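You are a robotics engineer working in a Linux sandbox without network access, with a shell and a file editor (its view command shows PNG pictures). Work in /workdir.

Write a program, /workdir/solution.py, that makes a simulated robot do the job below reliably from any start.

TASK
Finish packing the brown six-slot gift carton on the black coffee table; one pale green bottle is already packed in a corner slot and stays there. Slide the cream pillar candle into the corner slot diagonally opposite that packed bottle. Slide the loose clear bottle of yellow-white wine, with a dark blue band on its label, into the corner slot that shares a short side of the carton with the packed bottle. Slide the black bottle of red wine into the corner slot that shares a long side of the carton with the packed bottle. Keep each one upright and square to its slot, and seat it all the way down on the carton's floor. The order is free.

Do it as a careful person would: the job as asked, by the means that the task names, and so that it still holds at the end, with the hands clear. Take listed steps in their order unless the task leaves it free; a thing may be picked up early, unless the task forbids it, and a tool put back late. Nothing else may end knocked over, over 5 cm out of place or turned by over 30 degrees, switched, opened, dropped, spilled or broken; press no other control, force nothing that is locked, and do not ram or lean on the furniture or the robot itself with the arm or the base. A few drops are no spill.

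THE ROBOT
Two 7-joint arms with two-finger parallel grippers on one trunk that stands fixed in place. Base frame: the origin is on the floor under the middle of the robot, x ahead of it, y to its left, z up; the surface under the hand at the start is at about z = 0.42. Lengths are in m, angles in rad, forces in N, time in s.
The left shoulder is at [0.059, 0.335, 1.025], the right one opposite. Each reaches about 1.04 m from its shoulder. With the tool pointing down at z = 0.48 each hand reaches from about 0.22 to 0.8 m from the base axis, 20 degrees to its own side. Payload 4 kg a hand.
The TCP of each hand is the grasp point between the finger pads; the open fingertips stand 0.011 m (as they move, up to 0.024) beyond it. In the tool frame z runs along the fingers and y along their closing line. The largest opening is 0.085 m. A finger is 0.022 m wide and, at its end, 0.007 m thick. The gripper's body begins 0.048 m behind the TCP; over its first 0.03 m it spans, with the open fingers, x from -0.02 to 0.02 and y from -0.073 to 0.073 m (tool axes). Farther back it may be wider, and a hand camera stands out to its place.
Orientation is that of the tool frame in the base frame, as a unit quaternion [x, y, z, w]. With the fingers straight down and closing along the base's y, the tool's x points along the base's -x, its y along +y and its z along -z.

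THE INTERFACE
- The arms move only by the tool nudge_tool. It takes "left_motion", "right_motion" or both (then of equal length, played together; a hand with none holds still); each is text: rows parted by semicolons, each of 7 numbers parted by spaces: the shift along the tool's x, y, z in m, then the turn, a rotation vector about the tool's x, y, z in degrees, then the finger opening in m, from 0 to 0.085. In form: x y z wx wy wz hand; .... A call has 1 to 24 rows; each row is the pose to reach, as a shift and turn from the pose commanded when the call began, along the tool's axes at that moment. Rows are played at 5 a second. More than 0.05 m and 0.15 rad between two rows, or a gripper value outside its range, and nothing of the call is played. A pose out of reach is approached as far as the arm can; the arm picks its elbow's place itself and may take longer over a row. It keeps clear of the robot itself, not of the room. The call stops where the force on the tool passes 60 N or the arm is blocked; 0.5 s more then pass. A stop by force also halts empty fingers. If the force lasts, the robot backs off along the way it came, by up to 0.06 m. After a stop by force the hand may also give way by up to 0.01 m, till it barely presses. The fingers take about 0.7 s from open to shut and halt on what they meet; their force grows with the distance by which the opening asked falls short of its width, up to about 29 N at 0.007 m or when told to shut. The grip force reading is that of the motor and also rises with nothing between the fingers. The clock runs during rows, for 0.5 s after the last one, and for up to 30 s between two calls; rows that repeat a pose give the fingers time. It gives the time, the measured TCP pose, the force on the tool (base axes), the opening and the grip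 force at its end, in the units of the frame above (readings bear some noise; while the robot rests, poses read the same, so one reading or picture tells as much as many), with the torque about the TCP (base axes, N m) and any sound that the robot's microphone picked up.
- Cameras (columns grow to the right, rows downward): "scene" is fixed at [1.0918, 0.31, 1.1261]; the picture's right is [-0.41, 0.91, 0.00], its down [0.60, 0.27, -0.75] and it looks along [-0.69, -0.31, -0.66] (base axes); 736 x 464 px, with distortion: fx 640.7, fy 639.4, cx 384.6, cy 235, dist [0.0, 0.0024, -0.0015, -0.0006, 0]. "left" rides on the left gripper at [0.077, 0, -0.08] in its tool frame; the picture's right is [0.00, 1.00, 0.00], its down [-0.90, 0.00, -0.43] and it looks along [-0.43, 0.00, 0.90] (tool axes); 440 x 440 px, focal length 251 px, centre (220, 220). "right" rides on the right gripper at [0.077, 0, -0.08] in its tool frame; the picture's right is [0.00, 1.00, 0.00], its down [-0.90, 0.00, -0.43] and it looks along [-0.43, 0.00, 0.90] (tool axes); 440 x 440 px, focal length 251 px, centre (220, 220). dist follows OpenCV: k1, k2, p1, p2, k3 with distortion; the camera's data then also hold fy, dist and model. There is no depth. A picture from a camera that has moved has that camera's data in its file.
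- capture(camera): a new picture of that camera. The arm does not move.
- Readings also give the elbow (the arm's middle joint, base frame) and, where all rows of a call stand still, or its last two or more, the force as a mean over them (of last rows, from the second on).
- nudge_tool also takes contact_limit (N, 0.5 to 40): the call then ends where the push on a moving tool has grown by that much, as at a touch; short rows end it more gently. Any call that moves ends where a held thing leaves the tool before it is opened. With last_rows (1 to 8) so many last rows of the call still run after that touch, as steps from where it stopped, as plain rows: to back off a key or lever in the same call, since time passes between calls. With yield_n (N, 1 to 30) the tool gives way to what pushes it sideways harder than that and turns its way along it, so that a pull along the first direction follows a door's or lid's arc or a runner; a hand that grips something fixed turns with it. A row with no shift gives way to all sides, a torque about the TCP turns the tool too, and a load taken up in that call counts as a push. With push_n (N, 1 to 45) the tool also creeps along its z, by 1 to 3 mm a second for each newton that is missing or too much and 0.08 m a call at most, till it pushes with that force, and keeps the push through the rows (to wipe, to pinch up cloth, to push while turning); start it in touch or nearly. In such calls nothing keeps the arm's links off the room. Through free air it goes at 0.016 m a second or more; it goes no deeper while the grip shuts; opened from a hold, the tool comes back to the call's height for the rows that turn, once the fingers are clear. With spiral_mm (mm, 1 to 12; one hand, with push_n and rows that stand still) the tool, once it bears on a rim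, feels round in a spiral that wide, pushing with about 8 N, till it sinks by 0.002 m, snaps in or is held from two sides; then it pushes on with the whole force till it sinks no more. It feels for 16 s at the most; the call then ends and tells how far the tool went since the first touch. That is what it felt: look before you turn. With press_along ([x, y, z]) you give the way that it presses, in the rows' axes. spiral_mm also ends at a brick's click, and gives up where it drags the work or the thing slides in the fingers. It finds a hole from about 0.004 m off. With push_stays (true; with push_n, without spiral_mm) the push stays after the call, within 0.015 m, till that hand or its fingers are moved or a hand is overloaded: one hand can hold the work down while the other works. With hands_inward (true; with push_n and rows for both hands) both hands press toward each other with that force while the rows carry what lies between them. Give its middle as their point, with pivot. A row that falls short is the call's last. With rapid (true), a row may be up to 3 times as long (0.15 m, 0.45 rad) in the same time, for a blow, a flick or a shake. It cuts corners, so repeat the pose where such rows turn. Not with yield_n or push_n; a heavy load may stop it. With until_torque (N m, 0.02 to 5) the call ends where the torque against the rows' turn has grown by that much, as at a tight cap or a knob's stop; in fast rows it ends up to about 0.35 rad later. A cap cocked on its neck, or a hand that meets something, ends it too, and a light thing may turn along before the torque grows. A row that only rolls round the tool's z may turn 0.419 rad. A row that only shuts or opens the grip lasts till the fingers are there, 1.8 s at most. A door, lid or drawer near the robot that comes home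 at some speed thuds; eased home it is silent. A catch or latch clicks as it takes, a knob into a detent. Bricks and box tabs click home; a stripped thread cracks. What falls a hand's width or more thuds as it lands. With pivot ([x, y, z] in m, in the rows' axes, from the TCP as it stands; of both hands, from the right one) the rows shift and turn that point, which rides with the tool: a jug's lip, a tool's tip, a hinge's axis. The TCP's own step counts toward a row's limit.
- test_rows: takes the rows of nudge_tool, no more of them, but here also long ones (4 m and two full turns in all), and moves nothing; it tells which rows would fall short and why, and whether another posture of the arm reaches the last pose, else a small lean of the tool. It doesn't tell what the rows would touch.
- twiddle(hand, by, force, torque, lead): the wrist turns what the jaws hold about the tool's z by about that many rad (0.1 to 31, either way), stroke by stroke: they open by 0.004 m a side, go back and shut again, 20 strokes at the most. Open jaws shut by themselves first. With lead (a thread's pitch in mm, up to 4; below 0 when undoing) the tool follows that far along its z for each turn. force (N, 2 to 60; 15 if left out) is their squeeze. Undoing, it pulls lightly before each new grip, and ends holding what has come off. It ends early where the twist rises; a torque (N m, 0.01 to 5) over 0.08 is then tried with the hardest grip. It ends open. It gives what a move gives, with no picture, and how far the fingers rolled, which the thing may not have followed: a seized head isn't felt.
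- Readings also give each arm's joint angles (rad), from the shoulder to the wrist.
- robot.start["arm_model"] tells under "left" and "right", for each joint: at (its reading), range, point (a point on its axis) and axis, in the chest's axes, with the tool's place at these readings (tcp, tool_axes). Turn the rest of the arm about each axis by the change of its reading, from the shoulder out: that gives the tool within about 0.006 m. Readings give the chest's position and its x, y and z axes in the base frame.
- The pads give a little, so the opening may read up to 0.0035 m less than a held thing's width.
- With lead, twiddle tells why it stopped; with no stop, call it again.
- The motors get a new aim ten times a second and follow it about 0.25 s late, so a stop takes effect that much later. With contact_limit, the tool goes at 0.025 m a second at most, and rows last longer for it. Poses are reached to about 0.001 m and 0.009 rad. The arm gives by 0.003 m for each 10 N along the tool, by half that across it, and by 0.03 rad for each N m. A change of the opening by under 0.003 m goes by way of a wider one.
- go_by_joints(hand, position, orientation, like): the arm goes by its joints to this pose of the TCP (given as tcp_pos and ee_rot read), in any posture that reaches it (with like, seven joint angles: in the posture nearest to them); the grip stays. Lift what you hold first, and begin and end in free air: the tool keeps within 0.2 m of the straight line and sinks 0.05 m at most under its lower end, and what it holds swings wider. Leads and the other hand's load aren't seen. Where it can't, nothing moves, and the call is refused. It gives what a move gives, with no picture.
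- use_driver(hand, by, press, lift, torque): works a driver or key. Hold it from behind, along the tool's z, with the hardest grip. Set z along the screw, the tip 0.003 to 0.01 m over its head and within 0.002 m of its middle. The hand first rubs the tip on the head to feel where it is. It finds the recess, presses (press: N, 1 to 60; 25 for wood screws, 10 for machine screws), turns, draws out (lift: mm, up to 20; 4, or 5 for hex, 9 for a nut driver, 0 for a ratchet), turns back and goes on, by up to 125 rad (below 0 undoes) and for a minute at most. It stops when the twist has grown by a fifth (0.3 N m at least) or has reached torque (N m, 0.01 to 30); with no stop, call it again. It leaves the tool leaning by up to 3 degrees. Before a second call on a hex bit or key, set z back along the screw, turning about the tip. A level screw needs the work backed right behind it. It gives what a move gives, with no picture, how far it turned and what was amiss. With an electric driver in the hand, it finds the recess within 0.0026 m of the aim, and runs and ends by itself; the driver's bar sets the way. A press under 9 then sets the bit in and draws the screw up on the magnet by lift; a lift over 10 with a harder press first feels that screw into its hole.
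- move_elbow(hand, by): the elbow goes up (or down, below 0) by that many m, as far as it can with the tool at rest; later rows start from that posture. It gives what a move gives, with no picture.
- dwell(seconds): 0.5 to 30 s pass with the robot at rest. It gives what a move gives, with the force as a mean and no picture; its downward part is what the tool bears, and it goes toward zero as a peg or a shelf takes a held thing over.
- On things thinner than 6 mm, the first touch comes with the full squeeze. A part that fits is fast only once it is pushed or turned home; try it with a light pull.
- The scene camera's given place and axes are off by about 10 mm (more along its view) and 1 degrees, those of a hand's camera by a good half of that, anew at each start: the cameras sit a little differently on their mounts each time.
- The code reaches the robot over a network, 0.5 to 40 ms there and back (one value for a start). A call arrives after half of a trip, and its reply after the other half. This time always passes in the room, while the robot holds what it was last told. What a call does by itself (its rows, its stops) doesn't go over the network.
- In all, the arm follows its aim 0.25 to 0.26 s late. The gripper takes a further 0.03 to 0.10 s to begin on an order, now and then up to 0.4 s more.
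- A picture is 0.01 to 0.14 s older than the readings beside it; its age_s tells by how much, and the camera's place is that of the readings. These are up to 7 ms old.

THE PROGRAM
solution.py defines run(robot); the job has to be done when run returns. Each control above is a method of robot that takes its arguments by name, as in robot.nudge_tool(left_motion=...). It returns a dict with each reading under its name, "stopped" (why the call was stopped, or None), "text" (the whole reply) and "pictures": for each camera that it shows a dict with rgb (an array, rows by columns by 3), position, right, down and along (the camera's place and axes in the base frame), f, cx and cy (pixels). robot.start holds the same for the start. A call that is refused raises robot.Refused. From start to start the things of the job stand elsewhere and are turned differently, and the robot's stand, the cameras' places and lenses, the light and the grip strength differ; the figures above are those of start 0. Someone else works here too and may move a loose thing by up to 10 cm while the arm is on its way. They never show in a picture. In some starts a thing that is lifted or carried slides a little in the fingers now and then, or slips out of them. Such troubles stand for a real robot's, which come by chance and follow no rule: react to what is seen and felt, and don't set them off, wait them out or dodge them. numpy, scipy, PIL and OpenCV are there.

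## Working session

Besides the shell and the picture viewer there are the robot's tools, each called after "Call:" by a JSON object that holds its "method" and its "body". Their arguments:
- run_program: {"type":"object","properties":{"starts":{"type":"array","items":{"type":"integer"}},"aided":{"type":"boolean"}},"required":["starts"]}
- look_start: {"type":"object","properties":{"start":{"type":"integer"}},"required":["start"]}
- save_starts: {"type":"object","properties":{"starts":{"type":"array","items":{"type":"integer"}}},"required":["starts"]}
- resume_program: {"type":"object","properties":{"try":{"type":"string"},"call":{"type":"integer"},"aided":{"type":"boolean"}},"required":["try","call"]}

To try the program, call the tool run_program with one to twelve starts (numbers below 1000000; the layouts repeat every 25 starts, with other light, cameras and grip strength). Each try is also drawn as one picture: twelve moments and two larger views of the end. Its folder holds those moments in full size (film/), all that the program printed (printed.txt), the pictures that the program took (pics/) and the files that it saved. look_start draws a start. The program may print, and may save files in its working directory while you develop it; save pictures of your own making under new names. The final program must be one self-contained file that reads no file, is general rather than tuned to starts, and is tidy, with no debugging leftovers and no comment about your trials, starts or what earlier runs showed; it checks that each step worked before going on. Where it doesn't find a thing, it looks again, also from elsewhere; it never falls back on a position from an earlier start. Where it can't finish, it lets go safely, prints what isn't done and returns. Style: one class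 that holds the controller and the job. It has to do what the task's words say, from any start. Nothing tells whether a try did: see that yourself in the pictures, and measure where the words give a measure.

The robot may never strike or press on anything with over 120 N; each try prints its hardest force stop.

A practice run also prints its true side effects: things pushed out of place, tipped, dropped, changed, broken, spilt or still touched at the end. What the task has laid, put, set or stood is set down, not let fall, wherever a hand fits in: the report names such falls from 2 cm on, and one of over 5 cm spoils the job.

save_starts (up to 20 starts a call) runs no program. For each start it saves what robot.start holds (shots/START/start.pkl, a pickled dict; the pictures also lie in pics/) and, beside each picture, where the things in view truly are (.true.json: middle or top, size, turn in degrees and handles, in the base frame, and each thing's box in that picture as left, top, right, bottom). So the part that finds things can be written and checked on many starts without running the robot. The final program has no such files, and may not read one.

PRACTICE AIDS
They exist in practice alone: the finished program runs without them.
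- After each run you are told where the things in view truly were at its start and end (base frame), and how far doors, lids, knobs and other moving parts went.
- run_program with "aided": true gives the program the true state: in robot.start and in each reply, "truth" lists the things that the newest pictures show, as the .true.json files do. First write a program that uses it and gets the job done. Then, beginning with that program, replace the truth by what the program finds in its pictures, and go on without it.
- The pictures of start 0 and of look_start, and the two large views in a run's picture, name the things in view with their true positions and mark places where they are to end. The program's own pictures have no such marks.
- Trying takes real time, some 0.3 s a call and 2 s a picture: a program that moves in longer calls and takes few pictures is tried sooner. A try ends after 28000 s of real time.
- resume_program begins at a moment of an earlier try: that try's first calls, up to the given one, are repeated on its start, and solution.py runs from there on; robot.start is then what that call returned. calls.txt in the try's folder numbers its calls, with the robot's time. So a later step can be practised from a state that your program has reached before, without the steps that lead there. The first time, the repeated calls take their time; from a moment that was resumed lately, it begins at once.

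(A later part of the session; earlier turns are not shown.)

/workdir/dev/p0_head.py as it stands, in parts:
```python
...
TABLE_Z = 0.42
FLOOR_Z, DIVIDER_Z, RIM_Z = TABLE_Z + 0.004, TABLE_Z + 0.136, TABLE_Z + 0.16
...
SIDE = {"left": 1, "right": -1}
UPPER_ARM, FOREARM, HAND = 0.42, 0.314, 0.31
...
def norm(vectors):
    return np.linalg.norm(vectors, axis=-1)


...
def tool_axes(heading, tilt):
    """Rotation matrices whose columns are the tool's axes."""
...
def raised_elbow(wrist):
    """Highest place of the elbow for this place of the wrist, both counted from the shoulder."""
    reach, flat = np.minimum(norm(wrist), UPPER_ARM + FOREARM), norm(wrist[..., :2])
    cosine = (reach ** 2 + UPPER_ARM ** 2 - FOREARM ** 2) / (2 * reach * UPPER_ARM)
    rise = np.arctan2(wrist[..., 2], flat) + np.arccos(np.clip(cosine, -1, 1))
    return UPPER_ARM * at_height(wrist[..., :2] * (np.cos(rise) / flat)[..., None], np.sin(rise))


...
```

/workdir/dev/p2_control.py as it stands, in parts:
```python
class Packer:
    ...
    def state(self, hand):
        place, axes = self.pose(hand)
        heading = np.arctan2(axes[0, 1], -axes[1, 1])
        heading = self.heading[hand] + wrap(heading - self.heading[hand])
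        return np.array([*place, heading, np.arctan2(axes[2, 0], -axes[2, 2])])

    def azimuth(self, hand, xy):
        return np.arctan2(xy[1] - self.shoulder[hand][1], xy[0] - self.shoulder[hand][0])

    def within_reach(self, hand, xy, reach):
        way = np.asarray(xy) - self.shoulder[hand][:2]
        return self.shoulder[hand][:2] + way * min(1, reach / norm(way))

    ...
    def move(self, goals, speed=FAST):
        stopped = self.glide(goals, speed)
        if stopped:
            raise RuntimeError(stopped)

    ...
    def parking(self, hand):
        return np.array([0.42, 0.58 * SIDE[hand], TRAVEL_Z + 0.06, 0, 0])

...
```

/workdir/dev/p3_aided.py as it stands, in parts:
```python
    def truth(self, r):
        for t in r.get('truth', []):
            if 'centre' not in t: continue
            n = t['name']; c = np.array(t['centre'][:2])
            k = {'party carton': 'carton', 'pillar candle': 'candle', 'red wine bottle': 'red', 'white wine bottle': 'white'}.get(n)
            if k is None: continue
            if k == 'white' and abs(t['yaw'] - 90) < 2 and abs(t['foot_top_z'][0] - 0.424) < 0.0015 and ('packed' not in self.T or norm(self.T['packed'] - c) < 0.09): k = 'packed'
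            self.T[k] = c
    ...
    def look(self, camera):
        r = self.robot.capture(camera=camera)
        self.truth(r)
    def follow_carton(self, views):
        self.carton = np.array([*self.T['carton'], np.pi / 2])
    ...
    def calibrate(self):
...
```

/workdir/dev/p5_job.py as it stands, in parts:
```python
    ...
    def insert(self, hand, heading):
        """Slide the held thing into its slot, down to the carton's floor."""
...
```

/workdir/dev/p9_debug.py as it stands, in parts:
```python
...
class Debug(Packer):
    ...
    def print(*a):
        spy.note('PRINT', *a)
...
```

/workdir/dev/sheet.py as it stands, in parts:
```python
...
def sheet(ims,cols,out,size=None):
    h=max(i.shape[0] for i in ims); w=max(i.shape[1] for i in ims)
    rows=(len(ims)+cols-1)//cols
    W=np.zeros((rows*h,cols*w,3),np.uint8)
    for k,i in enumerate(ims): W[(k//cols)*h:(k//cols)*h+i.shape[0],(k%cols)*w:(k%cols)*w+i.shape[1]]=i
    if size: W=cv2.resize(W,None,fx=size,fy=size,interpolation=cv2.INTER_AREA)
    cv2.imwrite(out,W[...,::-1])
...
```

```bash
cd /workdir && cat dev/p3_aided.py dev/p4_plan.py dev/p5_job.py dev/p9_debug.py dev/sheet.py
```

```text
    def truth(self, r):
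        for t in r.get('truth', []):
            if 'centre' not in t: continue
            n = t['name']; c = np.array(t['centre'][:2])
            k = {'party carton': 'carton', 'pillar candle': 'candle', 'red wine bottle': 'red', 'white wine bottle': 'white'}.get(n)
            if k is None: continue
            if k == 'white' and abs(t['yaw'] - 90) < 2 and abs(t['foot_top_z'][0] - 0.424) < 0.0015 and ('packed' not in self.T or norm(self.T['packed'] - c) < 0.09): k = 'packed'
            self.T[k] = c
    T = {}
    def look(self, camera):
        r = self.robot.capture(camera=camera)
        self.truth(r)
    def follow_carton(self, views):
        self.carton = np.array([*self.T['carton'], np.pi / 2])
    def lookouts(self, ahead=0.0):
        return {hand: [0.55 + ahead, 0.16 * side, TABLE_Z + 0.66, -side * np.pi / 2, 0] for hand, side in SIDE.items()}
    def calibrate(self):
        self.truth(self.robot.start)
        self.move({hand: self.state(hand) * [1, 1, 0, 1, 1] + [0, 0, TABLE_Z + 0.4, 0, 0] for hand in SIDE})
        self.move(self.lookouts())
        self.follow_carton([self.look(c) for c in self.mount])
        for hand, other in (("right", "left"), ("left", "right")):
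            xy = self.within_reach(hand, self.carton[:2], 0.66)
            for swing in (1.7, 0, -1.7):
                self.move({hand: [*xy, RIM_Z + 0.29, self.azimuth(hand, xy) - SIDE[hand] * swing, 0], other: self.parking(other)})
                self.look(hand)
    def survey(self, views):
        self.corner = np.sign(turned(self.T['packed'] - self.carton[:2], -self.carton[2]))
        self.loose = {n: self.T[n] for n in MASS if norm(self.T[n] - self.slot(n)) > 0.02}
        ring = np.array([[np.cos(a), np.sin(a)] for a in np.arange(8) * np.pi / 4]) * 0.04
        for xy in self.loose.values(): self.table += list(xy + ring)
        self.table += list(self.carton[:2] + turned(CARTON_HALF * [[1, 1], [1, -1], [-1, 1], [-1, -1]], self.carton[2]))
    def unchanged(self, hand, name):
        self.look(hand); self.look('scene')
        old = dict(self.loose); self.survey([])
        return all(norm(old[n] - self.loose[n]) < 0.012 for n in old)
    def pinpoint(self, hand, name, xy, z, tol):
        self.look(hand)
        if norm(self.T[name] - xy) > tol: raise RuntimeError('not where expected')
        return self.T[name]

    # ------------------------------------------------------------ planning

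    def slot(self, name, outward=0.0):
        """Middle of the thing's slot, shifted by outward toward both of its outer walls."""
        local = self.corner * MIRROR[name] * (CORNER_SLOT + outward)
        return self.carton[:2] + turned(local, self.carton[2])

    def grips(self, hand, name, xy, others, purpose):
        """For each tilt, the cost and heading of the best way to hold the thing standing at xy."""
        azimuth = self.azimuth(hand, xy)
        swing = SWINGS
        if purpose == "insert" and name == "candle":    # the fingers go into the slot's corners
            swing = wrap(self.carton[2] + np.pi / 4 * np.array([1, 3, 5, 7]) - azimuth)
        axes = tool_axes(azimuth + swing, TILTS[:, None])
        tcp = np.array([*xy, TABLE_Z + height(name) - GRIP_DEPTH[name]])

        balls = tcp + HAND_BALLS[:, :3] @ np.swapaxes(axes, -1, -2)
        gaps = [distance_to_thing(balls, other, place) for other, place in others.items()]
        if purpose != "insert":
            gaps.append(distance_to_carton(balls, self.carton))
        room = (np.min(gaps, axis=0) - HAND_BALLS[:, 3]).min(axis=-1)
        cost = 0.15 * swing ** 2 + 0.4 * np.abs(TILTS[:, None]) + 60 * np.maximum(0.04 - room, 0)
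        fine = (room > 0.008) & (np.abs(swing) < 2.2)

        across = np.array([-np.sin(azimuth), np.cos(azimuth), 0])
        fingers = axes[..., 2]
        for lift in (0, LIFT):
            point = tcp + [0, 0, lift] - self.shoulder[hand]
            wrist = point - HAND * fingers
            elbow = raised_elbow(wrist)
            moment = shoulder_moment(elbow, wrist, point, MASS[name])
            bend = np.cross((wrist - elbow) / FOREARM, fingers) @ across
            skew = np.abs(fingers @ across)
            fine &= (norm(wrist) > 0.3) & (norm(wrist) < 0.715)
            fine &= skew < 0.25 + np.maximum(bend, -0.5 * bend)
            fine &= moment < (ELBOW_OUT_MOMENT if purpose == "pick" else SAFE_MOMENT)
            fine &= wrist[..., 2] + self.shoulder[hand][2] > TABLE_Z + 0.38
            cost += (20 * np.maximum(norm(wrist) - 0.68, 0) + 0.5 * np.maximum(0.3 - bend, 0)
                     + 4 * np.maximum(moment - SAFE_MOMENT + 0.15, 0) + 4 * (moment > SAFE_MOMENT))
        cost[~fine] = np.inf
        cost[[(name, hand, tilt) in self.barred for tilt in TILTS]] = np.inf
        return cost.min(axis=1), azimuth + swing[cost.argmin(axis=1)]

    def best_leg(self, name, source, spot, others):
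        """The best single carry from source to a spot on the table, or with None to the slot."""
        target, purpose = (self.slot(name), "insert") if spot is None else (spot, "stand")
        legs = []
        for hand in SIDE:
            first, pick = self.grips(hand, name, source, others, "pick")
            second, place = self.grips(hand, name, target, others, purpose)
            i = np.argmin(first + second)
            legs.append(dict(cost=first[i] + second[i], name=name, hand=hand, tilt=TILTS[i],
                             pick=pick[i], place=place[i], spot=spot))
        return min(legs, key=lambda leg: leg["cost"])

    def free_spots(self, others):
        """A few (cost, place) on the table where a thing can stand within reach of both hands."""
        hull = cv2.convexHull(np.float32(self.table))
        low, high = np.min(self.table, axis=0), np.max(self.table, axis=0)
        grid = np.mgrid[low[0]:high[0]:0.01, low[1]:high[1]:0.01].reshape(2, -1).T
        inside = np.array([cv2.pointPolygonTest(hull, tuple(xy), True) for xy in grid])
        room = np.min([distance_to_carton(at_height(grid, TABLE_Z), self.carton)]
                      + [norm(grid - xy) - 0.04 for xy in others.values()], axis=0) - 0.04
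        reach = np.max([norm(grid - self.shoulder[hand][:2]) for hand in SIDE], axis=0)
        cost = (20 * np.maximum(0.06 - room, 0) + 15 * np.maximum(0.1 - inside, 0)
                + 10 * np.maximum(reach - 0.62, 0))
        cost[(inside < 0.04) | (room < 0.015)] = np.inf
        spots = []
        while len(spots) < 3 and np.isfinite(cost.min()):
            spots.append((cost.min(), grid[cost.argmin()]))
            cost[norm(grid - spots[-1][1]) < 0.05] = np.inf
        return spots

    def route(self, name, packed):
        """Cost and first leg of the thing's way to its slot once the named things are packed.

        Where no one grip serves at both ends, the thing is stood on the table in between.
        """
        others = {other: self.loose[other] if other in self.loose.keys() - packed
                  else self.slot(other) for other in OUTLINE if other != name}
        direct = self.best_leg(name, self.loose[name], None, others)
        routes = [(direct["cost"], direct)]
        detour = 2.5
        if direct["cost"] > detour:
            for cost, spot in self.free_spots(others):
                first = self.best_leg(name, self.loose[name], spot, others)
                second = self.best_leg(name, spot, None, others)
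                routes.append((detour + cost + first["cost"] + second["cost"], first))
        return min(routes, key=lambda route: route[0])

    def next_leg(self, names):
        """First leg of the best order in which to pack these things, or None."""
        routes, best = {}, (np.inf, None)
        for order in permutations(names):
            steps = [(name, frozenset(order[:i])) for i, name in enumerate(order)]
            routes.update({step: self.route(*step) for step in steps if step not in routes})
            total = sum(min(routes[step][0], 100) for step in steps)
            if np.isfinite(routes[steps[0]][0]) and total < best[0] - 1e-6:
                best = (total, routes[steps[0]][1])
        return best[1]

    # ------------------------------------------------------------ handling

    def check_grip(self, hand):
        name = self.held[hand]["name"]
        if abs(self.reading[f"{hand}_finger_gap"] - 2 * OUTLINE[name][-1, 1]) > 0.007:
            raise RuntimeError(f"the {TITLE[name]} is not in the fingers")

    def holding_state(self, hand, xy, foot_z, heading):
        """The state that puts the held thing's foot at this place."""
        held = self.held[hand]
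        return np.array([*xy - turned(held["offset"], heading), foot_z + held["hang"],
                         heading, held["tilt"]])

    def pick(self, leg):
        """Grip the thing near its top and lift it; tell False if it has been moved meanwhile."""
        name, hand, posture = leg["name"], leg["hand"], (leg["pick"], leg["tilt"])
        top = TABLE_Z + height(name)
        grip_z, near_z = top - GRIP_DEPTH[name], top + 0.04
        self.travel(hand, np.array([*self.loose[name], TRAVEL_Z, *posture]))
        if not self.unchanged(hand, name):
            return False

        xy = self.loose[name]
        target = self.slot(name) if leg["spot"] is None else leg["spot"]
        way = np.array([[*xy, z, *posture] for z in (grip_z, grip_z + LIFT)]
                       + [[*target, z, leg["place"], leg["tilt"]] for z in (grip_z + LIFT, grip_z)])
        answer = self.robot.test_rows(**{f"{hand}_motion": self.rows(hand, way)})["text"]
        if "fall short" in answer:
            self.barred.add((name, hand, leg["tilt"]))
            return False

        self.move({hand: [*xy, max(near_z, TABLE_Z + 0.3), *posture]})
        if near_z < TABLE_Z + 0.3 and self.feel(hand, [*xy, near_z, *posture]):
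            raise RuntimeError(f"the hand met something over the {TITLE[name]}")
        self.ease_shoulder(hand, MASS[name])
        xy = self.pinpoint(hand, name, xy, TABLE_Z, 0.015)
        if norm(xy - self.state(hand)[:2]) > 0.002:
            self.move({hand: [*xy, near_z, *posture]}, SLOW)
        if self.feel(hand, [*xy, grip_z, *posture]):
            raise RuntimeError(f"the fingers met something beside the {TITLE[name]}")
        xy = self.pinpoint(hand, name, xy, TABLE_Z, 0.006)

        self.set_fingers(hand, 0)
        state = self.state(hand)
        # The fingers centre the thing along their closing line, but not across it.
        self.held[hand] = dict(name=name, hang=state[2] - TABLE_Z, tilt=state[4], source=state,
                               offset=turned(xy - state[:2], -state[3]) * [1, 0])
        self.check_grip(hand)
        self.rise(hand, grip_z + 0.05, 0.06)
        self.check_grip(hand)
        self.rise(hand, grip_z + LIFT, CARRY)
        self.check_grip(hand)
        if -self.reading[f"{hand}_force"][2] < 0.5 * 9.81 * MASS[name]:
            raise RuntimeError(f"the hand does not bear the {TITLE[name]}")
        return True

    def enter_slot(self, hand, heading):
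        """Lower the held thing's foot past rim and dividers, moving off any edge that it meets."""
        name, hang = self.held[hand]["name"], self.held[hand]["hang"]
        shift = np.zeros(2)
        self.move({hand: self.holding_state(hand, self.slot(name, -0.002), RIM_Z + 0.04, heading)},
                  CARRY)
        for _ in range(6):
            self.check_grip(hand)
            free_force, free_torque = self.wrench(hand)
            # The dividers are lower than the walls: keep off the walls first, then off them.
            stages = ((-0.002, RIM_Z - 0.003), (0.001, RIM_Z - 0.01), (0.001, DIVIDER_Z - 0.015))
            if not any(self.feel(hand, self.holding_state(hand, self.slot(name, outward) + shift,
                                                          z, heading), 0.02, 3)
                       for outward, z in stages):
                return shift
            self.check_grip(hand)
            touch = self.state(hand)
            self.glide({hand: touch - [0, 0, 0.002, 0, 0]}, CREEP)
            force, torque = self.wrench(hand)
            force, torque = force - free_force, torque - free_torque
            edge = np.array([-torque[1], torque[0]]) - hang * force[:2]
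            step = -0.004 * edge / max(norm(edge), 0.05)
            shift = shift + step
            self.move({hand: touch + [0, 0, 0.01, 0, 0]}, SLOW)
            self.move({hand: touch + [*step, 0.01, 0, 0]}, SLOW)
        raise RuntimeError(f"the {TITLE[name]} does not go into its slot")

    def set_down(self, hand, xy, floor_z, heading):
        """Lower the held thing till the floor bears it, then let go and draw the hand up."""
        name = self.held[hand]["name"]
        seat = self.holding_state(hand, xy, floor_z, heading)
        weight = 9.81 * MASS[name]
        self.feel(hand, seat + [0, 0, 0.02, 0, 0])
        for _ in range(4):
            self.feel(hand, seat - [0, 0, 0.012, 0, 0], CREEP, 0.6 * weight)
            self.check_grip(hand)
            self.glide({hand: self.state(hand) - [0, 0, 0.0015, 0, 0]}, CREEP)
            borne = self.wrench(hand)[0][2] > -0.7 * weight
            # A thing that has slid in the fingers lands early, but by less than the grip is deep.
            if borne and self.state(hand)[2] < seat[2] + GRIP_DEPTH[name] + 0.01:
                return self.let_go(hand)
        raise RuntimeError(f"the {TITLE[name]} does not come to rest")

    def let_go(self, hand):
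        self.set_fingers(hand, OPEN)
        self.held[hand] = None
        if self.state(hand)[2] < TABLE_Z + 0.33:
            self.rise(hand, self.state(hand)[2] + 0.05, 0.06)
        self.rise(hand, TRAVEL_Z - 0.06)

    def stand(self, hand, xy, heading):
        """Stand the held thing on the table."""
        over = self.holding_state(hand, xy, TABLE_Z + LIFT, heading)
        if norm(over[:2] - self.state(hand)[:2]) > 0.01:
            self.rise(hand, over[2], CARRY)
            self.move({hand: over}, CARRY)
        low = self.holding_state(hand, xy, RIM_Z + 0.06, heading)
        if self.state(hand)[2] > low[2]:
            self.move({hand: low}, CARRY)
        self.set_down(hand, xy, TABLE_Z, heading)

    def insert(self, hand, heading):
        """Slide the held thing into its slot, down to the carton's floor."""
        name = self.held[hand]["name"]
        for _ in range(3):
            slot = self.slot(name)
            self.move({hand: self.holding_state(hand, slot, TABLE_Z + LIFT, heading)}, CARRY)
            self.check_grip(hand)
            turn = self.carton[2]
            self.follow_carton([self.look(hand), self.look("scene")])
            heading += self.carton[2] - turn
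            if norm(self.slot(name) - slot) < 0.006:
                shift = self.enter_slot(hand, heading)
                return self.set_down(hand, self.slot(name) + shift, FLOOR_Z, heading)
        raise RuntimeError("the carton does not stay in its place")

    def carry(self, leg):
        name, hand = leg["name"], leg["hand"]
        if not self.pick(leg):
            return
        if leg["spot"] is None:
            self.insert(hand, leg["place"])
            del self.loose[name]
            self.pinpoint(hand, name, self.slot(name), FLOOR_Z, 0.015)
        else:
            self.stand(hand, leg["spot"], leg["place"])
            self.loose[name] = leg["spot"]
            self.pinpoint(hand, name, leg["spot"], TABLE_Z, 0.015)

    def free_hands(self):
        """Put what a hand still holds back on the table, and bring both hands up, open."""
        for hand in SIDE:
            held = self.held[hand]
            if held and self.reading[f"{hand}_finger_gap"] > 0.015:
                state, source = self.state(hand), held["source"]
                if state[2] > source[2] + 0.05:
                    state = source
                if self.state(hand)[2] > source[2] + 0.004:
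                    self.stand(hand, state[:2] + turned(held["offset"], state[3]), state[3])
            if self.opening[hand] < OPEN or self.state(hand)[2] < TRAVEL_Z - 0.1:
                self.let_go(hand)

    # ------------------------------------------------------------ the job

    def pack(self):
        self.survey(self.calibrate())
        tries = dict.fromkeys(MASS, 0)
        while True:
            names = [name for name in MASS if name in self.loose and tries[name] < 12]
            leg = self.next_leg(names) if names else None
            if leg is None:
                return
            tries[leg["name"]] += 1
            try:
                self.carry(leg)
            except (RuntimeError, self.robot.Refused) as trouble:
                print(f"Trouble with the {TITLE[leg['name']]}: {trouble}")
                self.free_hands()
                self.survey([self.look(leg["hand"]), self.look("scene")])

    def run(self):
        try:
            self.pack()
        except (RuntimeError, self.robot.Refused) as trouble:
            print(f"Giving up: {trouble}")
        for hand in SIDE:
            self.park(hand)
        print("Not packed:", list(self.loose))


def run(robot):
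    Packer(robot).run()


import pickle, inspect, time
class Spy:
    def __init__(self, robot):
        self.r = robot; self.start = robot.start; self.Refused = robot.Refused; self.log = []; self.n = 0; self.packer = None; self.lines = []
        self.seen = {}
    def note(self, *a):
        self.lines.append(' '.join(str(x) for x in a))
    def __getattr__(self, name):
        f = getattr(self.r, name)
        def call(**kw):
            self.n += 1
            if self.n > 650: raise SystemExit('too many calls')
            st = [s.function for s in inspect.stack(0)[1:9] if s.function not in ('play', 'glide', 'move', 'look', 'run', 'pack', '<module>', 'carry', '<genexpr>') and not s.function.startswith('_')]
            r = f(**kw)
            tag = '<'.join(st[:3])
            if name == 'capture':
                c = kw['camera']; pic = dict(r['pictures'][c]); pic['rgb'] = cv2.imencode('.png', pic['rgb'])[1]
                p = self.packer
                self.log.append(dict(n=self.n, tag=tag, cam=c, pic=pic, truth=r.get('truth'), reading={k: v for k, v in p.reading.items() if k not in ('pictures', 'truth')}, held=dict(p.held), leg=getattr(p, 'leg', None), loose=dict(p.loose), carton=p.carton, mount={k: v.copy() for k, v in p.mount.items()}))
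                self.note(self.n, 'capture', c, tag)
            elif name == 'test_rows':
                self.note(self.n, 'test', r['text'])
            else:
                hands = [h for h in SIDE if h + '_motion' in kw or kw.get('hand') == h] or [h for h in SIDE if self.packer.held[h]]
                for h in hands:
                    R = Rotation.from_quat(r[h + '_ee_rot']).as_matrix()
                    extra = [l for l in r['text'].split('\n') if not l.startswith(('left', 'right', 'chest', 'time', 'stop'))]
                    self.note(self.n, 't%.1f' % r['time_s'], h[0].upper(), tag, r[h + '_tcp_pos'], 'h%.0f t%.1f r%.1f' % tuple(np.degrees([np.arctan2(R[0, 1], -R[1, 1]), np.arctan2(R[2, 0], -R[2, 2]), R[2, 1]])), 'F', r.get(h + '_mean force', r[h + '_force']), 'T', r[h + '_wrist_torque'], 'g', r[h + '_finger_gap'], 'q', np.round(r[h + '_joint angles'], 1).tolist(), (r['stopped'] or '')[:70], *extra)
                    held = self.packer.held[h]
                    for t in r.get('truth', []) if held else []:
                        if t['name'] == TITLE[held['name']] and norm(np.array(t['centre'][:2]) - r[h + '_tcp_pos'][:2]) < 0.06:
                            self.note('        true', t['centre'], 'tilt', t['tilt'], 'foot', t['foot_top_z'][0], 'slid %.0f' % (1000 * (r[h + '_tcp_pos'][2] - held['hang'] - t['foot_top_z'][0])))
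            return r
        return call

class Debug(Packer):
    def carry(self, leg):
        self.leg = leg
        s = 'LEG %s %s tilt %.0f pick %.0f place %.0f cost %.2f from %s spot %s' % (leg['name'], leg['hand'], *np.degrees([leg['tilt'], leg['pick'], leg['place']]), leg['cost'], np.round(self.loose[leg['name']], 4), None if leg['spot'] is None else np.round(leg['spot'], 3))
        self.robot.note(s, {k: np.round(v, 4).tolist() for k, v in self.loose.items()}, np.round(self.carton, 4))
        return super().carry(leg)

_print = print
def run(robot):
    global print
    spy = Spy(robot)
    def print(*a):
        spy.note('PRINT', *a)
    spy.packer = Debug(spy)
    try:
        spy.packer.run()
    finally:
        pickle.dump(dict(log=spy.log, start={k: v for k, v in robot.start.items() if k != 'pictures'}), open('log.pkl', 'wb'))
        open('trace.txt', 'w').write('\n'.join(spy.lines) + '\n')
        _print(' | '.join(l[6:70] if l.startswith('PRINT') else ' '.join(l.split()[1:5]) for l in spy.lines if l.startswith(('PRINT', 'LEG')))[-700:])
import pickle,sys,numpy as np,cv2
def sheet(ims,cols,out,size=None):
    h=max(i.shape[0] for i in ims); w=max(i.shape[1] for i in ims)
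    rows=(len(ims)+cols-1)//cols
    W=np.zeros((rows*h,cols*w,3),np.uint8)
    for k,i in enumerate(ims): W[(k//cols)*h:(k//cols)*h+i.shape[0],(k%cols)*w:(k%cols)*w+i.shape[1]]=i
    if size: W=cv2.resize(W,None,fx=size,fy=size,interpolation=cv2.INTER_AREA)
    cv2.imwrite(out,W[...,::-1])
if __name__=='__main__':
    log=pickle.load(open(sys.argv[1]+'/log.pkl','rb'))
    ims=[]
    for k,e in enumerate(log):
        if e['cam']=='scene' or not any(t in e['tag'] for t in sys.argv[2:]): continue
        im=e['reply']['pictures'][e['cam']]['rgb'].copy()
        cv2.putText(im,'%d %s %s'%(k,e['cam'],e['tag']),(5,430),0,0.6,(0,255,0),1)
        ims.append(im)
    sheet(ims[:12],4,'/tmp/s.png')
```

```bash
cd /workdir && cat > dev/logs.py <<'EOF'
import pickle, numpy as np, cv2, glob, sys
sys.path.insert(0,'/workdir/dev')
from sheet import sheet
def load(run):
    d = pickle.load(open(f'/workdir/runs/{run}/log.pkl','rb'))
    for e in d['log']:
        e['pic']['rgb'] = cv2.imdecode(e['pic']['rgb'], cv2.IMREAD_COLOR)
    return d
def label(e):
    im = e['pic']['rgb'].copy()
    cv2.putText(im, '%d %s %s' % (e['n'], e['cam'], e['tag'][:22]), (5, im.shape[0]-8), 0, 0.5, (0,255,0), 1)
    return im
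if __name__ == '__main__':
    d = load(sys.argv[1])
    sel = [e for e in d['log'] if e['cam'] != 'scene' and any(t in e['tag'] for t in sys.argv[2:])]
    sheet([label(e) for e in sel][:12], 4, '/tmp/s.png')
    for e in d['log']: print(e['n'], e['cam'], e['tag'])
EOF
python dev/logs.py 007_start11 calibrate; python - <<'EOF'
import sys; sys.path.insert(0,'/workdir/dev')
from logs import *
d=load('007_start11')
e=d['log'][0]
print({k:v for k,v in e['pic'].items() if k!='rgb'})
e=d['log'][1]
print({k:v for k,v in e['pic'].items() if k!='rgb'})
for t in d['log'][0]['truth']: print(t)
EOF
```

```text
3 scene calibrate
4 left calibrate
5 right calibrate
7 right calibrate
9 right calibrate
11 right calibrate
13 left calibrate
15 left calibrate
17 left calibrate
20 right unchanged<pick
21 scene unchanged<pick
25 right pinpoint<pick
27 right pinpoint<pick
32 right insert
33 scene insert
46 right pinpoint
49 right unchanged<pick
50 scene unchanged<pick
59 right pinpoint<pick
61 right pinpoint<pick
75 right pinpoint
79 right unchanged<pick
80 scene unchanged<pick
83 right pinpoint<pick
85 right pinpoint<pick
90 right insert
91 scene insert
104 right pinpoint
108 left unchanged<pick
109 scene unchanged<pick
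112 left pinpoint<pick
114 left pinpoint<pick
119 left insert
120 scene insert
133 left pinpoint
{'position': array([ 1.1589, -0.7096,  1.4228]), 'right': array([0.7248, 0.689 , 0.    ]), 'down': array([ 0.4971, -0.523 , -0.6924]), 'along': array([-0.477 ,  0.5018, -0.7215]), 'f': 640.7, 'cx': 384.6, 'cy': 235.0, 'fy': 639.4, 'dist': array([ 0.    ,  0.0024, -0.0015, -0.0006,  0.    ]), 'model': 'radial', 'age_s': 0.034}
{'position': array([0.5492, 0.0819, 1.1612]), 'right': array([-1.    , -0.0024, -0.0038]), 'down': array([-0.0038,  0.9027,  0.4303]), 'along': array([ 0.0025,  0.4303, -0.9027]), 'f': 250.6, 'cx': 220.0, 'cy': 220.0, 'age_s': 0.041}
{'name': 'pillar candle', 'centre': [0.567, 0.1, 0.507], 'size': [0.076, 0.076, 0.175], 'yaw': 160.0, 'tilt': 0, 'foot_top_z': [0.42, 0.595]}
{'name': 'white wine bottle', 'centre': [0.862, -0.135, 0.568], 'size': [0.075, 0.075, 0.296], 'yaw': 95.0, 'tilt': 0, 'foot_top_z': [0.42, 0.716]}
{'name': 'red wine bottle', 'centre': [0.685, 0.13, 0.565], 'size': [0.08, 0.08, 0.291], 'yaw': 4.0, 'tilt': 0, 'foot_top_z': [0.42, 0.711]}
```

View /tmp/s.png

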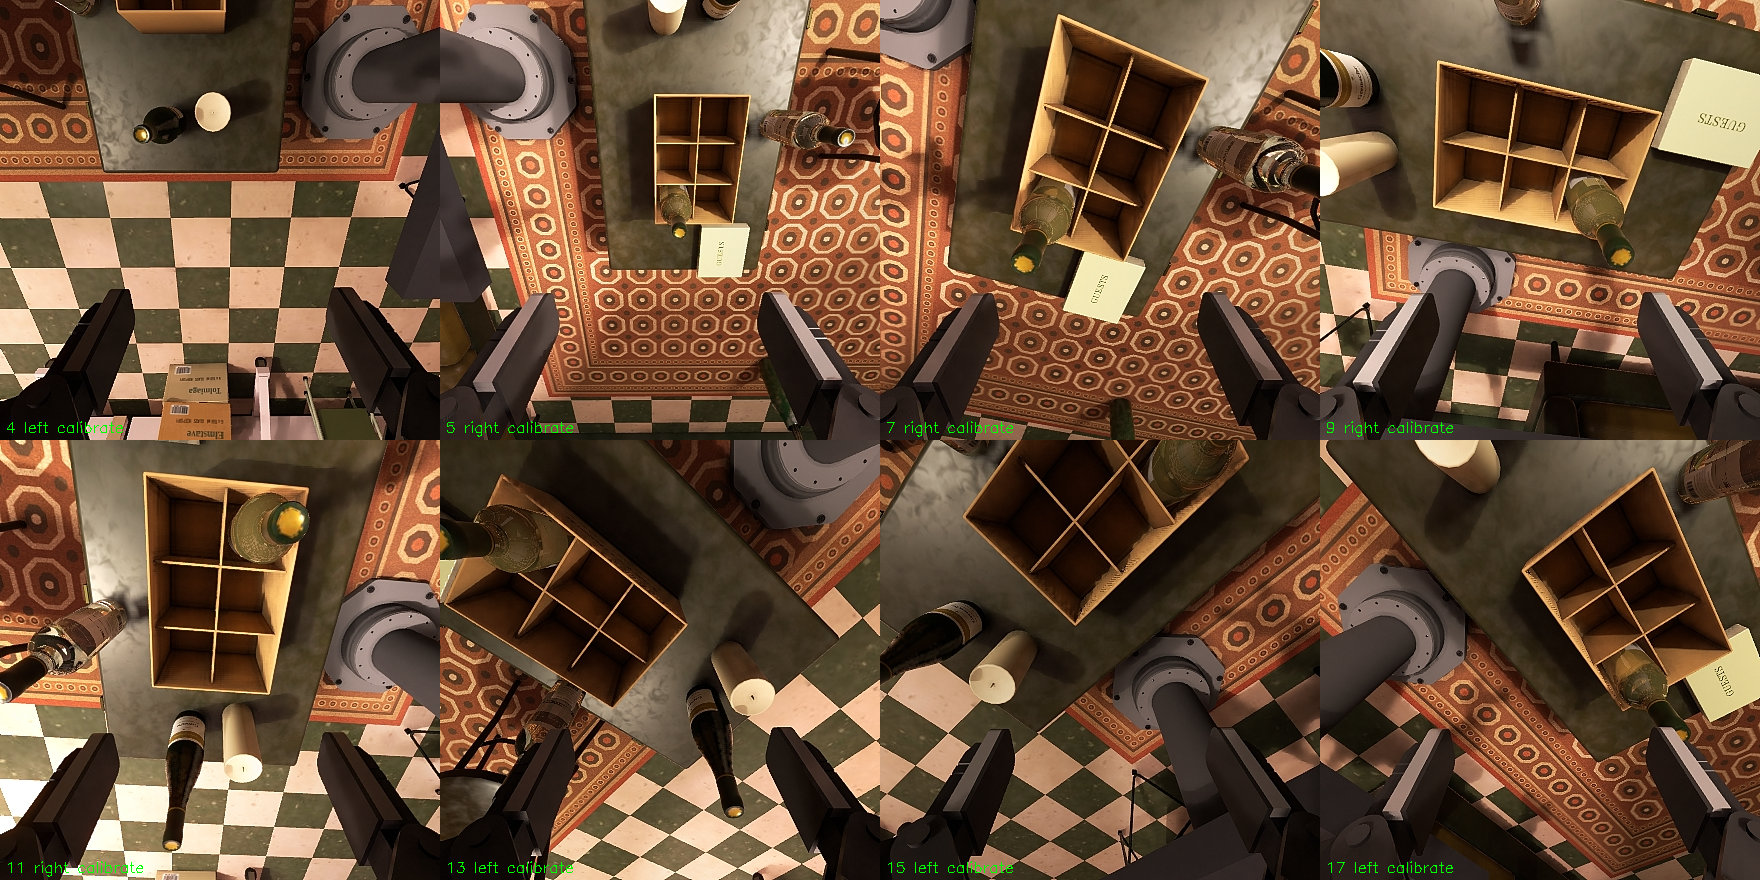

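View /workdir/start0/pics/000_scene.png

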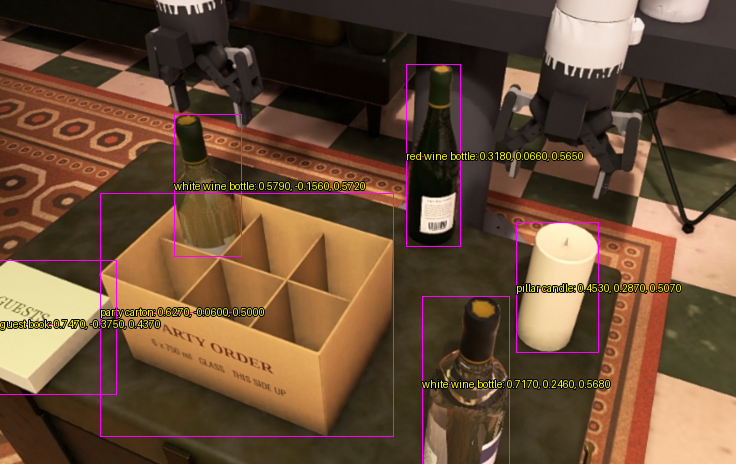

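```bash
cd /workdir && python dev/logs.py 007_start4 unchanged pinpoint insert >/dev/null
```

```text
(no output)
```

View /tmp/s.png

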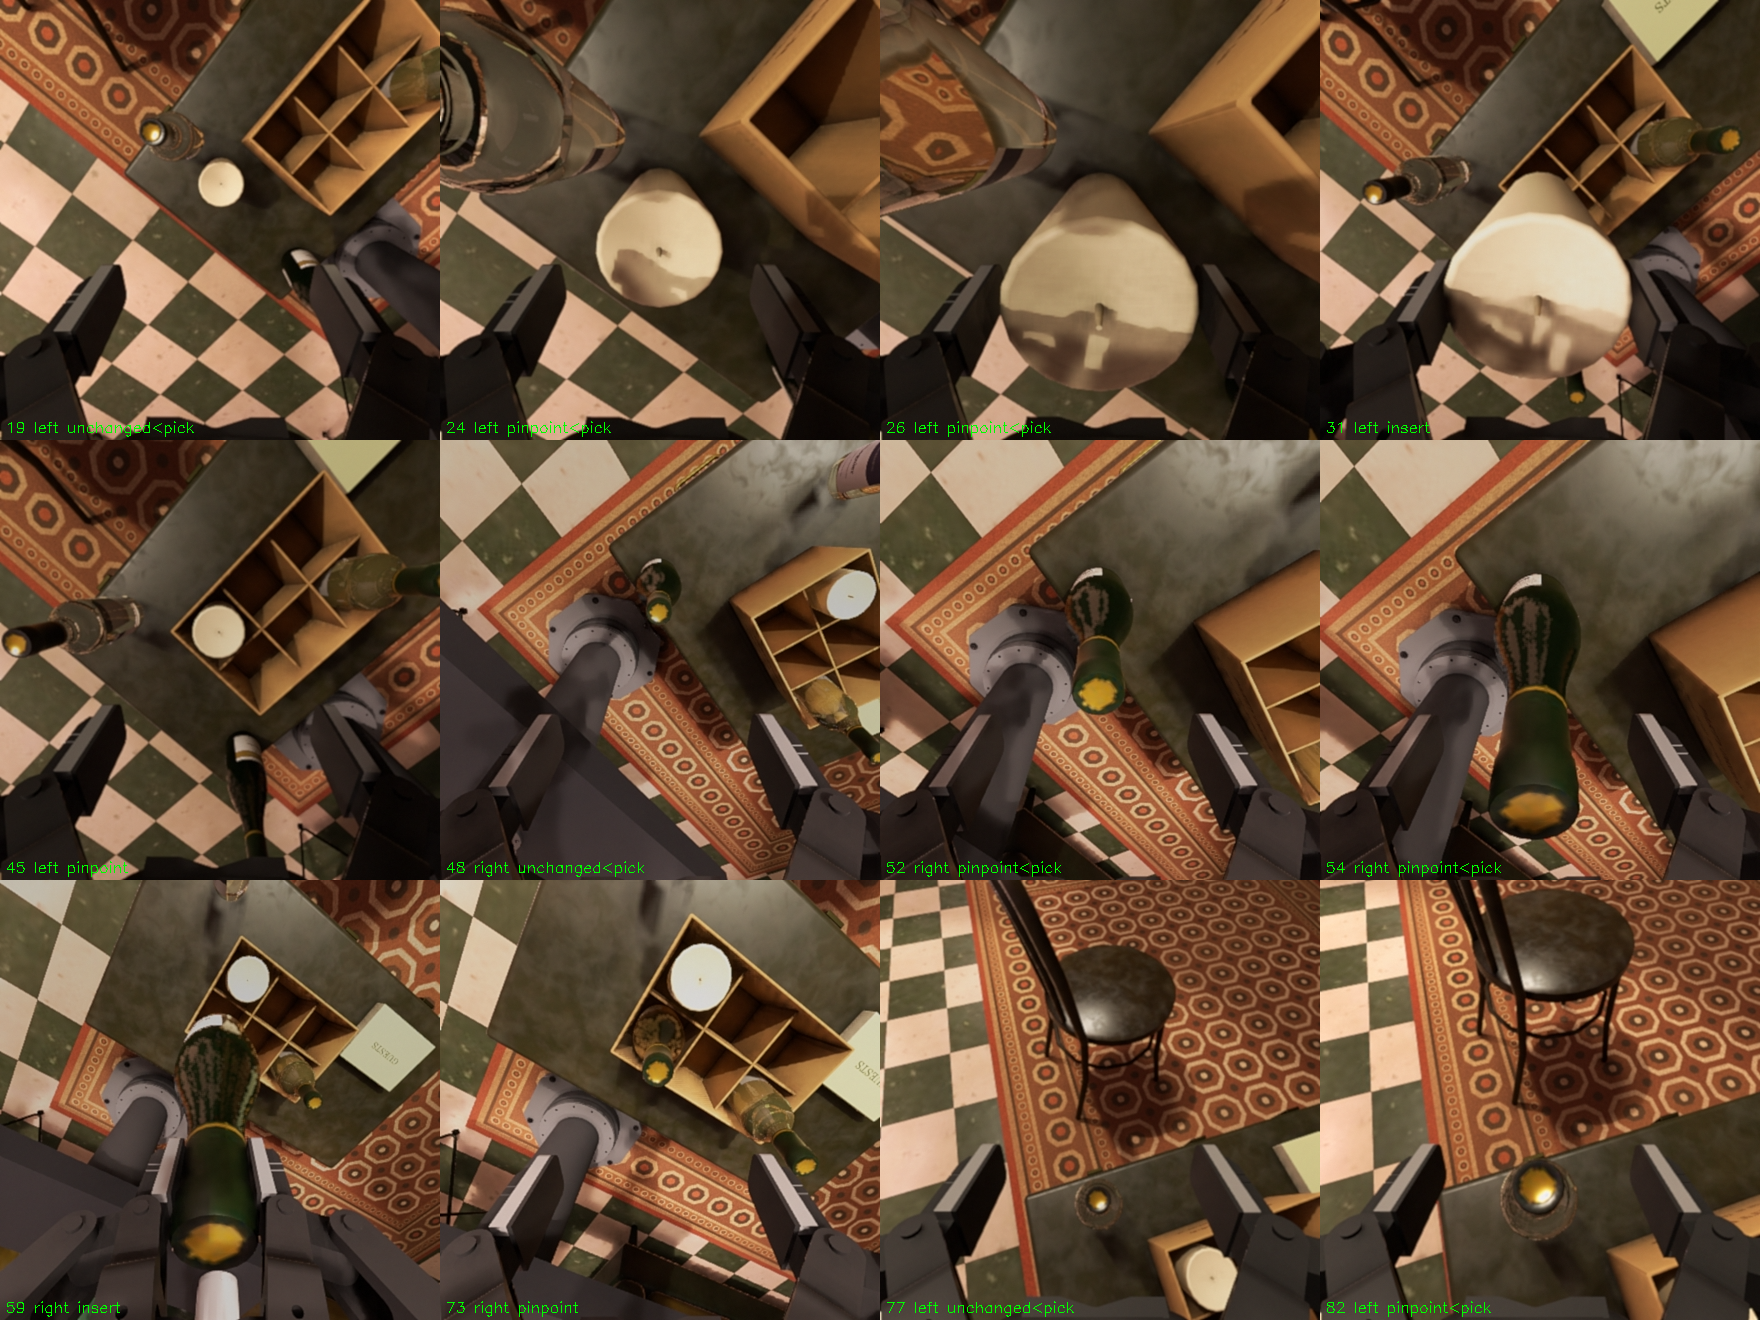

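```bash
cd /workdir && cat > /tmp/cov.py <<'EOF'
exec(open('/workdir/dev/p0_head.py').read())
import pickle
s=pickle.load(open('/workdir/shots/0/start.pkl','rb'))
print(np.add(s['chest position'], s['arm_model']['left']['point'][1]), s['arm_model']['left']['range'])
for k in [0,1,3,4,5,6,7,8,9,10,11,12,13,14]:
    s=pickle.load(open(f'/workdir/shots/{k}/start.pkl','rb'))
    print(k, s['left_tcp_pos'], s['right_tcp_pos'], s['chest position'], [(c, p['f'], p['cx'], p['cy'], p.get('dist') is not None) for c,p in s['pictures'].items() if c!='scene'])
def vis(state, P):
    A=tool_axes(*state[3:]); c=np.array(state[:3])+A@[0.077,0,-0.08]
    R=np.array([[0,1,0],[-0.903,0,-0.43],[-0.43,0,0.903]])@A.T
    q=(P-c)@R.T; u=220+250.6*q[...,0]/q[...,2]; v=220+250.6*q[...,1]/q[...,2]
    return (u>10)&(u<430)&(v>10)&(v<400)&~((v>255)&(abs(u-220)>80))
X,Y=np.mgrid[0.2:1.0:0.05,-0.5:0.55:0.05]
P=np.stack([X,Y,0*X+0.714],-1)
n=0
for side in (1,-1):
    for x,y,h in ((0.52,0.24,0),(0.66,0.16,0),(0.45,0.0,0)):
        st=[x,y*side,1.08,h*side,np.radians(12)]
        n=n+vis(st,P)
        w=np.array(st[:3])-HAND*tool_axes(*st[3:])[:,2]-[0.059,0.335*side,1.025]
        print(norm(w), raised_elbow(w))
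print('     ',' '.join('%3d'%round(100*y) for y in Y[0]))
for x,r in zip(X[:,0],n): print('%.2f '%x,' '.join('%3d'%k for k in r))
EOF
python /tmp/cov.py
```

```text
[0.0593 0.3353 1.0247] [[-3.05433, 3.05433], [-2.19911, 2.19911], [-3.05433, 3.05433], [0.03491, 2.53073], [-3.05433, 3.05433], [-2.04204, 2.04204], [-3.05433, 3.05433]]
0 [0.4777, 0.2592, 0.6966] [0.516, -0.1699, 0.697] [-0.0001, -0.0, 1.0247] [('right', 250.6, 220.0, 220.0, False), ('left', 250.6, 220.0, 220.0, False)]
1 [0.484, 0.2469, 0.7616] [0.5935, -0.2082, 0.741] [0.0001, -0.0, 1.0247] [('right', 250.6, 220.0, 220.0, False), ('left', 250.6, 220.0, 220.0, False)]
3 [0.5688, 0.4795, 0.6667] [0.5366, -0.085, 0.6731] [-0.0001, -0.0001, 1.0248] [('right', 250.6, 220.0, 220.0, False), ('left', 250.6, 220.0, 220.0, False)]
4 [0.4909, 0.2335, 0.7706] [0.4882, -0.2391, 0.7547] [0.0002, -0.0, 1.0249] [('right', 250.6, 220.0, 220.0, False), ('left', 250.6, 220.0, 220.0, False)]
5 [0.5525, 0.2314, 0.7154] [0.4971, -0.2196, 0.7273] [-0.0001, -0.0, 1.0248] [('right', 250.6, 220.0, 220.0, False), ('left', 250.6, 220.0, 220.0, False)]
6 [0.5633, 0.4155, 0.7218] [0.5646, -0.1821, 0.6772] [-0.0001, -0.0, 1.0248] [('right', 250.6, 220.0, 220.0, False), ('left', 250.6, 220.0, 220.0, False)]
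7 [0.4674, 0.3564, 0.7184] [0.5316, -0.1125, 0.7563] [0.0002, 0.0001, 1.0249] [('right', 250.6, 220.0, 220.0, False), ('left', 250.6, 220.0, 220.0, False)]
8 [0.4866, 0.2413, 0.6679] [0.501, -0.2102, 0.7264] [-0.0, 0.0001, 1.0247] [('right', 250.6, 220.0, 220.0, False), ('left', 250.6, 220.0, 220.0, False)]
9 [0.5531, 0.3545, 0.7168] [0.4532, -0.0781, 0.6663] [-0.0, 0.0, 1.0249] [('right', 250.6, 220.0, 220.0, False), ('left', 250.6, 220.0, 220.0, False)]
10 [0.4831, 0.2487, 0.6821] [0.5125, -0.1809, 0.7511] [-0.0, 0.0, 1.0248] [('right', 250.6, 220.0, 220.0, False), ('left', 250.6, 220.0, 220.0, False)]
11 [0.5214, 0.1531, 0.7654] [0.4799, -0.2545, 0.7548] [0.0, -0.0001, 1.0248] [('right', 250.6, 220.0, 220.0, False), ('left', 250.6, 220.0, 220.0, False)]
12 [0.4885, 0.238, 0.7125] [0.5674, -0.2514, 0.7496] [0.0, -0.0, 1.0247] [('right', 250.6, 220.0, 220.0, False), ('left', 250.6, 220.0, 220.0, False)]
13 [0.5291, 0.2956, 0.7495] [0.5275, -0.1307, 0.7501] [-0.0001, 0.0001, 1.0248] [('right', 250.6, 220.0, 220.0, False), ('left', 250.6, 220.0, 220.0, False)]
14 [0.524, 0.1451, 0.7351] [0.4756, -0.2632, 0.7271] [-0.0001, 0.0, 1.0248] [('right', 250.6, 220.0, 220.0, False), ('left', 250.6, 220.0, 220.0, False)]
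0.5427711430386577 [ 0.09511961 -0.0227876   0.40845194]
0.6684562655495941 [ 0.23872893 -0.0778637   0.3366686 ]
0.5892231165670452 [ 0.10850798 -0.11131669  0.39017254]
0.5427711430386577 [0.09511961 0.0227876  0.40845194]
0.6684562655495941 [0.23872893 0.0778637  0.3366686 ]
0.5892231165670452 [0.10850798 0.11131669 0.39017254]
      -50 -45 -40 -35 -30 -25 -20 -15 -10  -5   0   5  10  15  20  25  30  35  40  45  50
0.20    0   0   1   1   2   2   2   4   4   3   4   3   4   4   2   2   2   1   1   0   0
0.25    0   0   1   1   2   2   2   4   4   3   4   3   4   4   2   2   2   1   1   0   0
0.30    0   0   1   1   2   2   2   4   4   3   4   3   4   4   2   2   2   1   1   0   0
0.35    0   0   2   3   4   4   4   4   4   3   4   3   4   4   4   4   4   3   2   0   0
0.40    1   1   1   3   4   4   4   5   5   5   6   5   5   5   4   4   4   3   1   1   1
0.45    1   1   1   3   4   4   4   5   5   5   6   5   5   5   4   4   4   3   1   1   1
0.50    1   1   1   3   4   4   4   5   5   5   4   5   5   5   4   4   4   3   1   1   1
0.55    2   2   2   4   4   4   5   5   6   6   6   6   6   5   5   4   4   4   2   2   2
0.60    2   2   2   4   4   4   5   5   6   6   6   6   6   5   5   4   4   4   2   2   2
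0.65    2   2   2   2   4   4   5   5   6   6   6   6   6   5   5   4   4   2   2   2   2
0.70    2   2   2   2   4   4   5   5   6   6   6   6   6   5   5   4   4   2   2   2   2
0.75    2   2   2   2   2   2   3   3   4   4   4   4   4   3   3   2   2   2   2   2   2
0.80    2   2   2   2   2   2   2   3   3   4   4   4   3   3   2   2   2   2   2   2   2
0.85    1   1   1   1   1   1   1   2   2   2   2   2   2   2   1   1   1   1   1   1   1
0.90    0   1   1   1   1   1   1   2   2   2   2   2   2   2   1   1   1   1   1   1   0
0.95    0   0   0   0   0   0   0   0   0   0   0   0   0   0   0   0   0   0   0   0   0
```

```bash
cd /workdir && python - <<'EOF'
s=open('dev/p3_aided.py').read()
a=s.index('    def lookouts'); b=s.index('    def survey')
s=s[:a]+'''    def calibrate(self):
        self.truth(self.robot.start)
        self.move({hand: self.state(hand) * [1, 1, 0, 1, 1] + [0, 0, TABLE_Z + 0.44, 0, 0] for hand in SIDE})
        for hand, other in (("right", "left"), ("left", "right")):
            for x, y, tilt in ((0.5, 0.22, 0.1), (0.68, 0.14, 0.4), (0.47, 0.0, 0.15)):
                self.move({hand: [x, y * SIDE[hand], TABLE_Z + 0.66, 0, tilt], other: self.parking(other)})
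                self.look(hand)
            self.look('scene')
            self.follow_carton([])
            xy = self.within_reach(hand, self.carton[:2], 0.66)
            for swing in (1.7, 0, -1.7):
                self.move({hand: [*xy, RIM_Z + 0.29, self.azimuth(hand, xy) + SIDE[hand] * swing, 0]})
                self.look(hand)
'''+s[b:]
open('dev/p3_aided.py','w').write(s)
EOF
cat dev/p0_head.py dev/p2_control.py dev/p3_aided.py dev/p4_plan.py dev/p5_job.py dev/p9_debug.py > solution.py; python -c "import solution"
```

```text
(no output)
```

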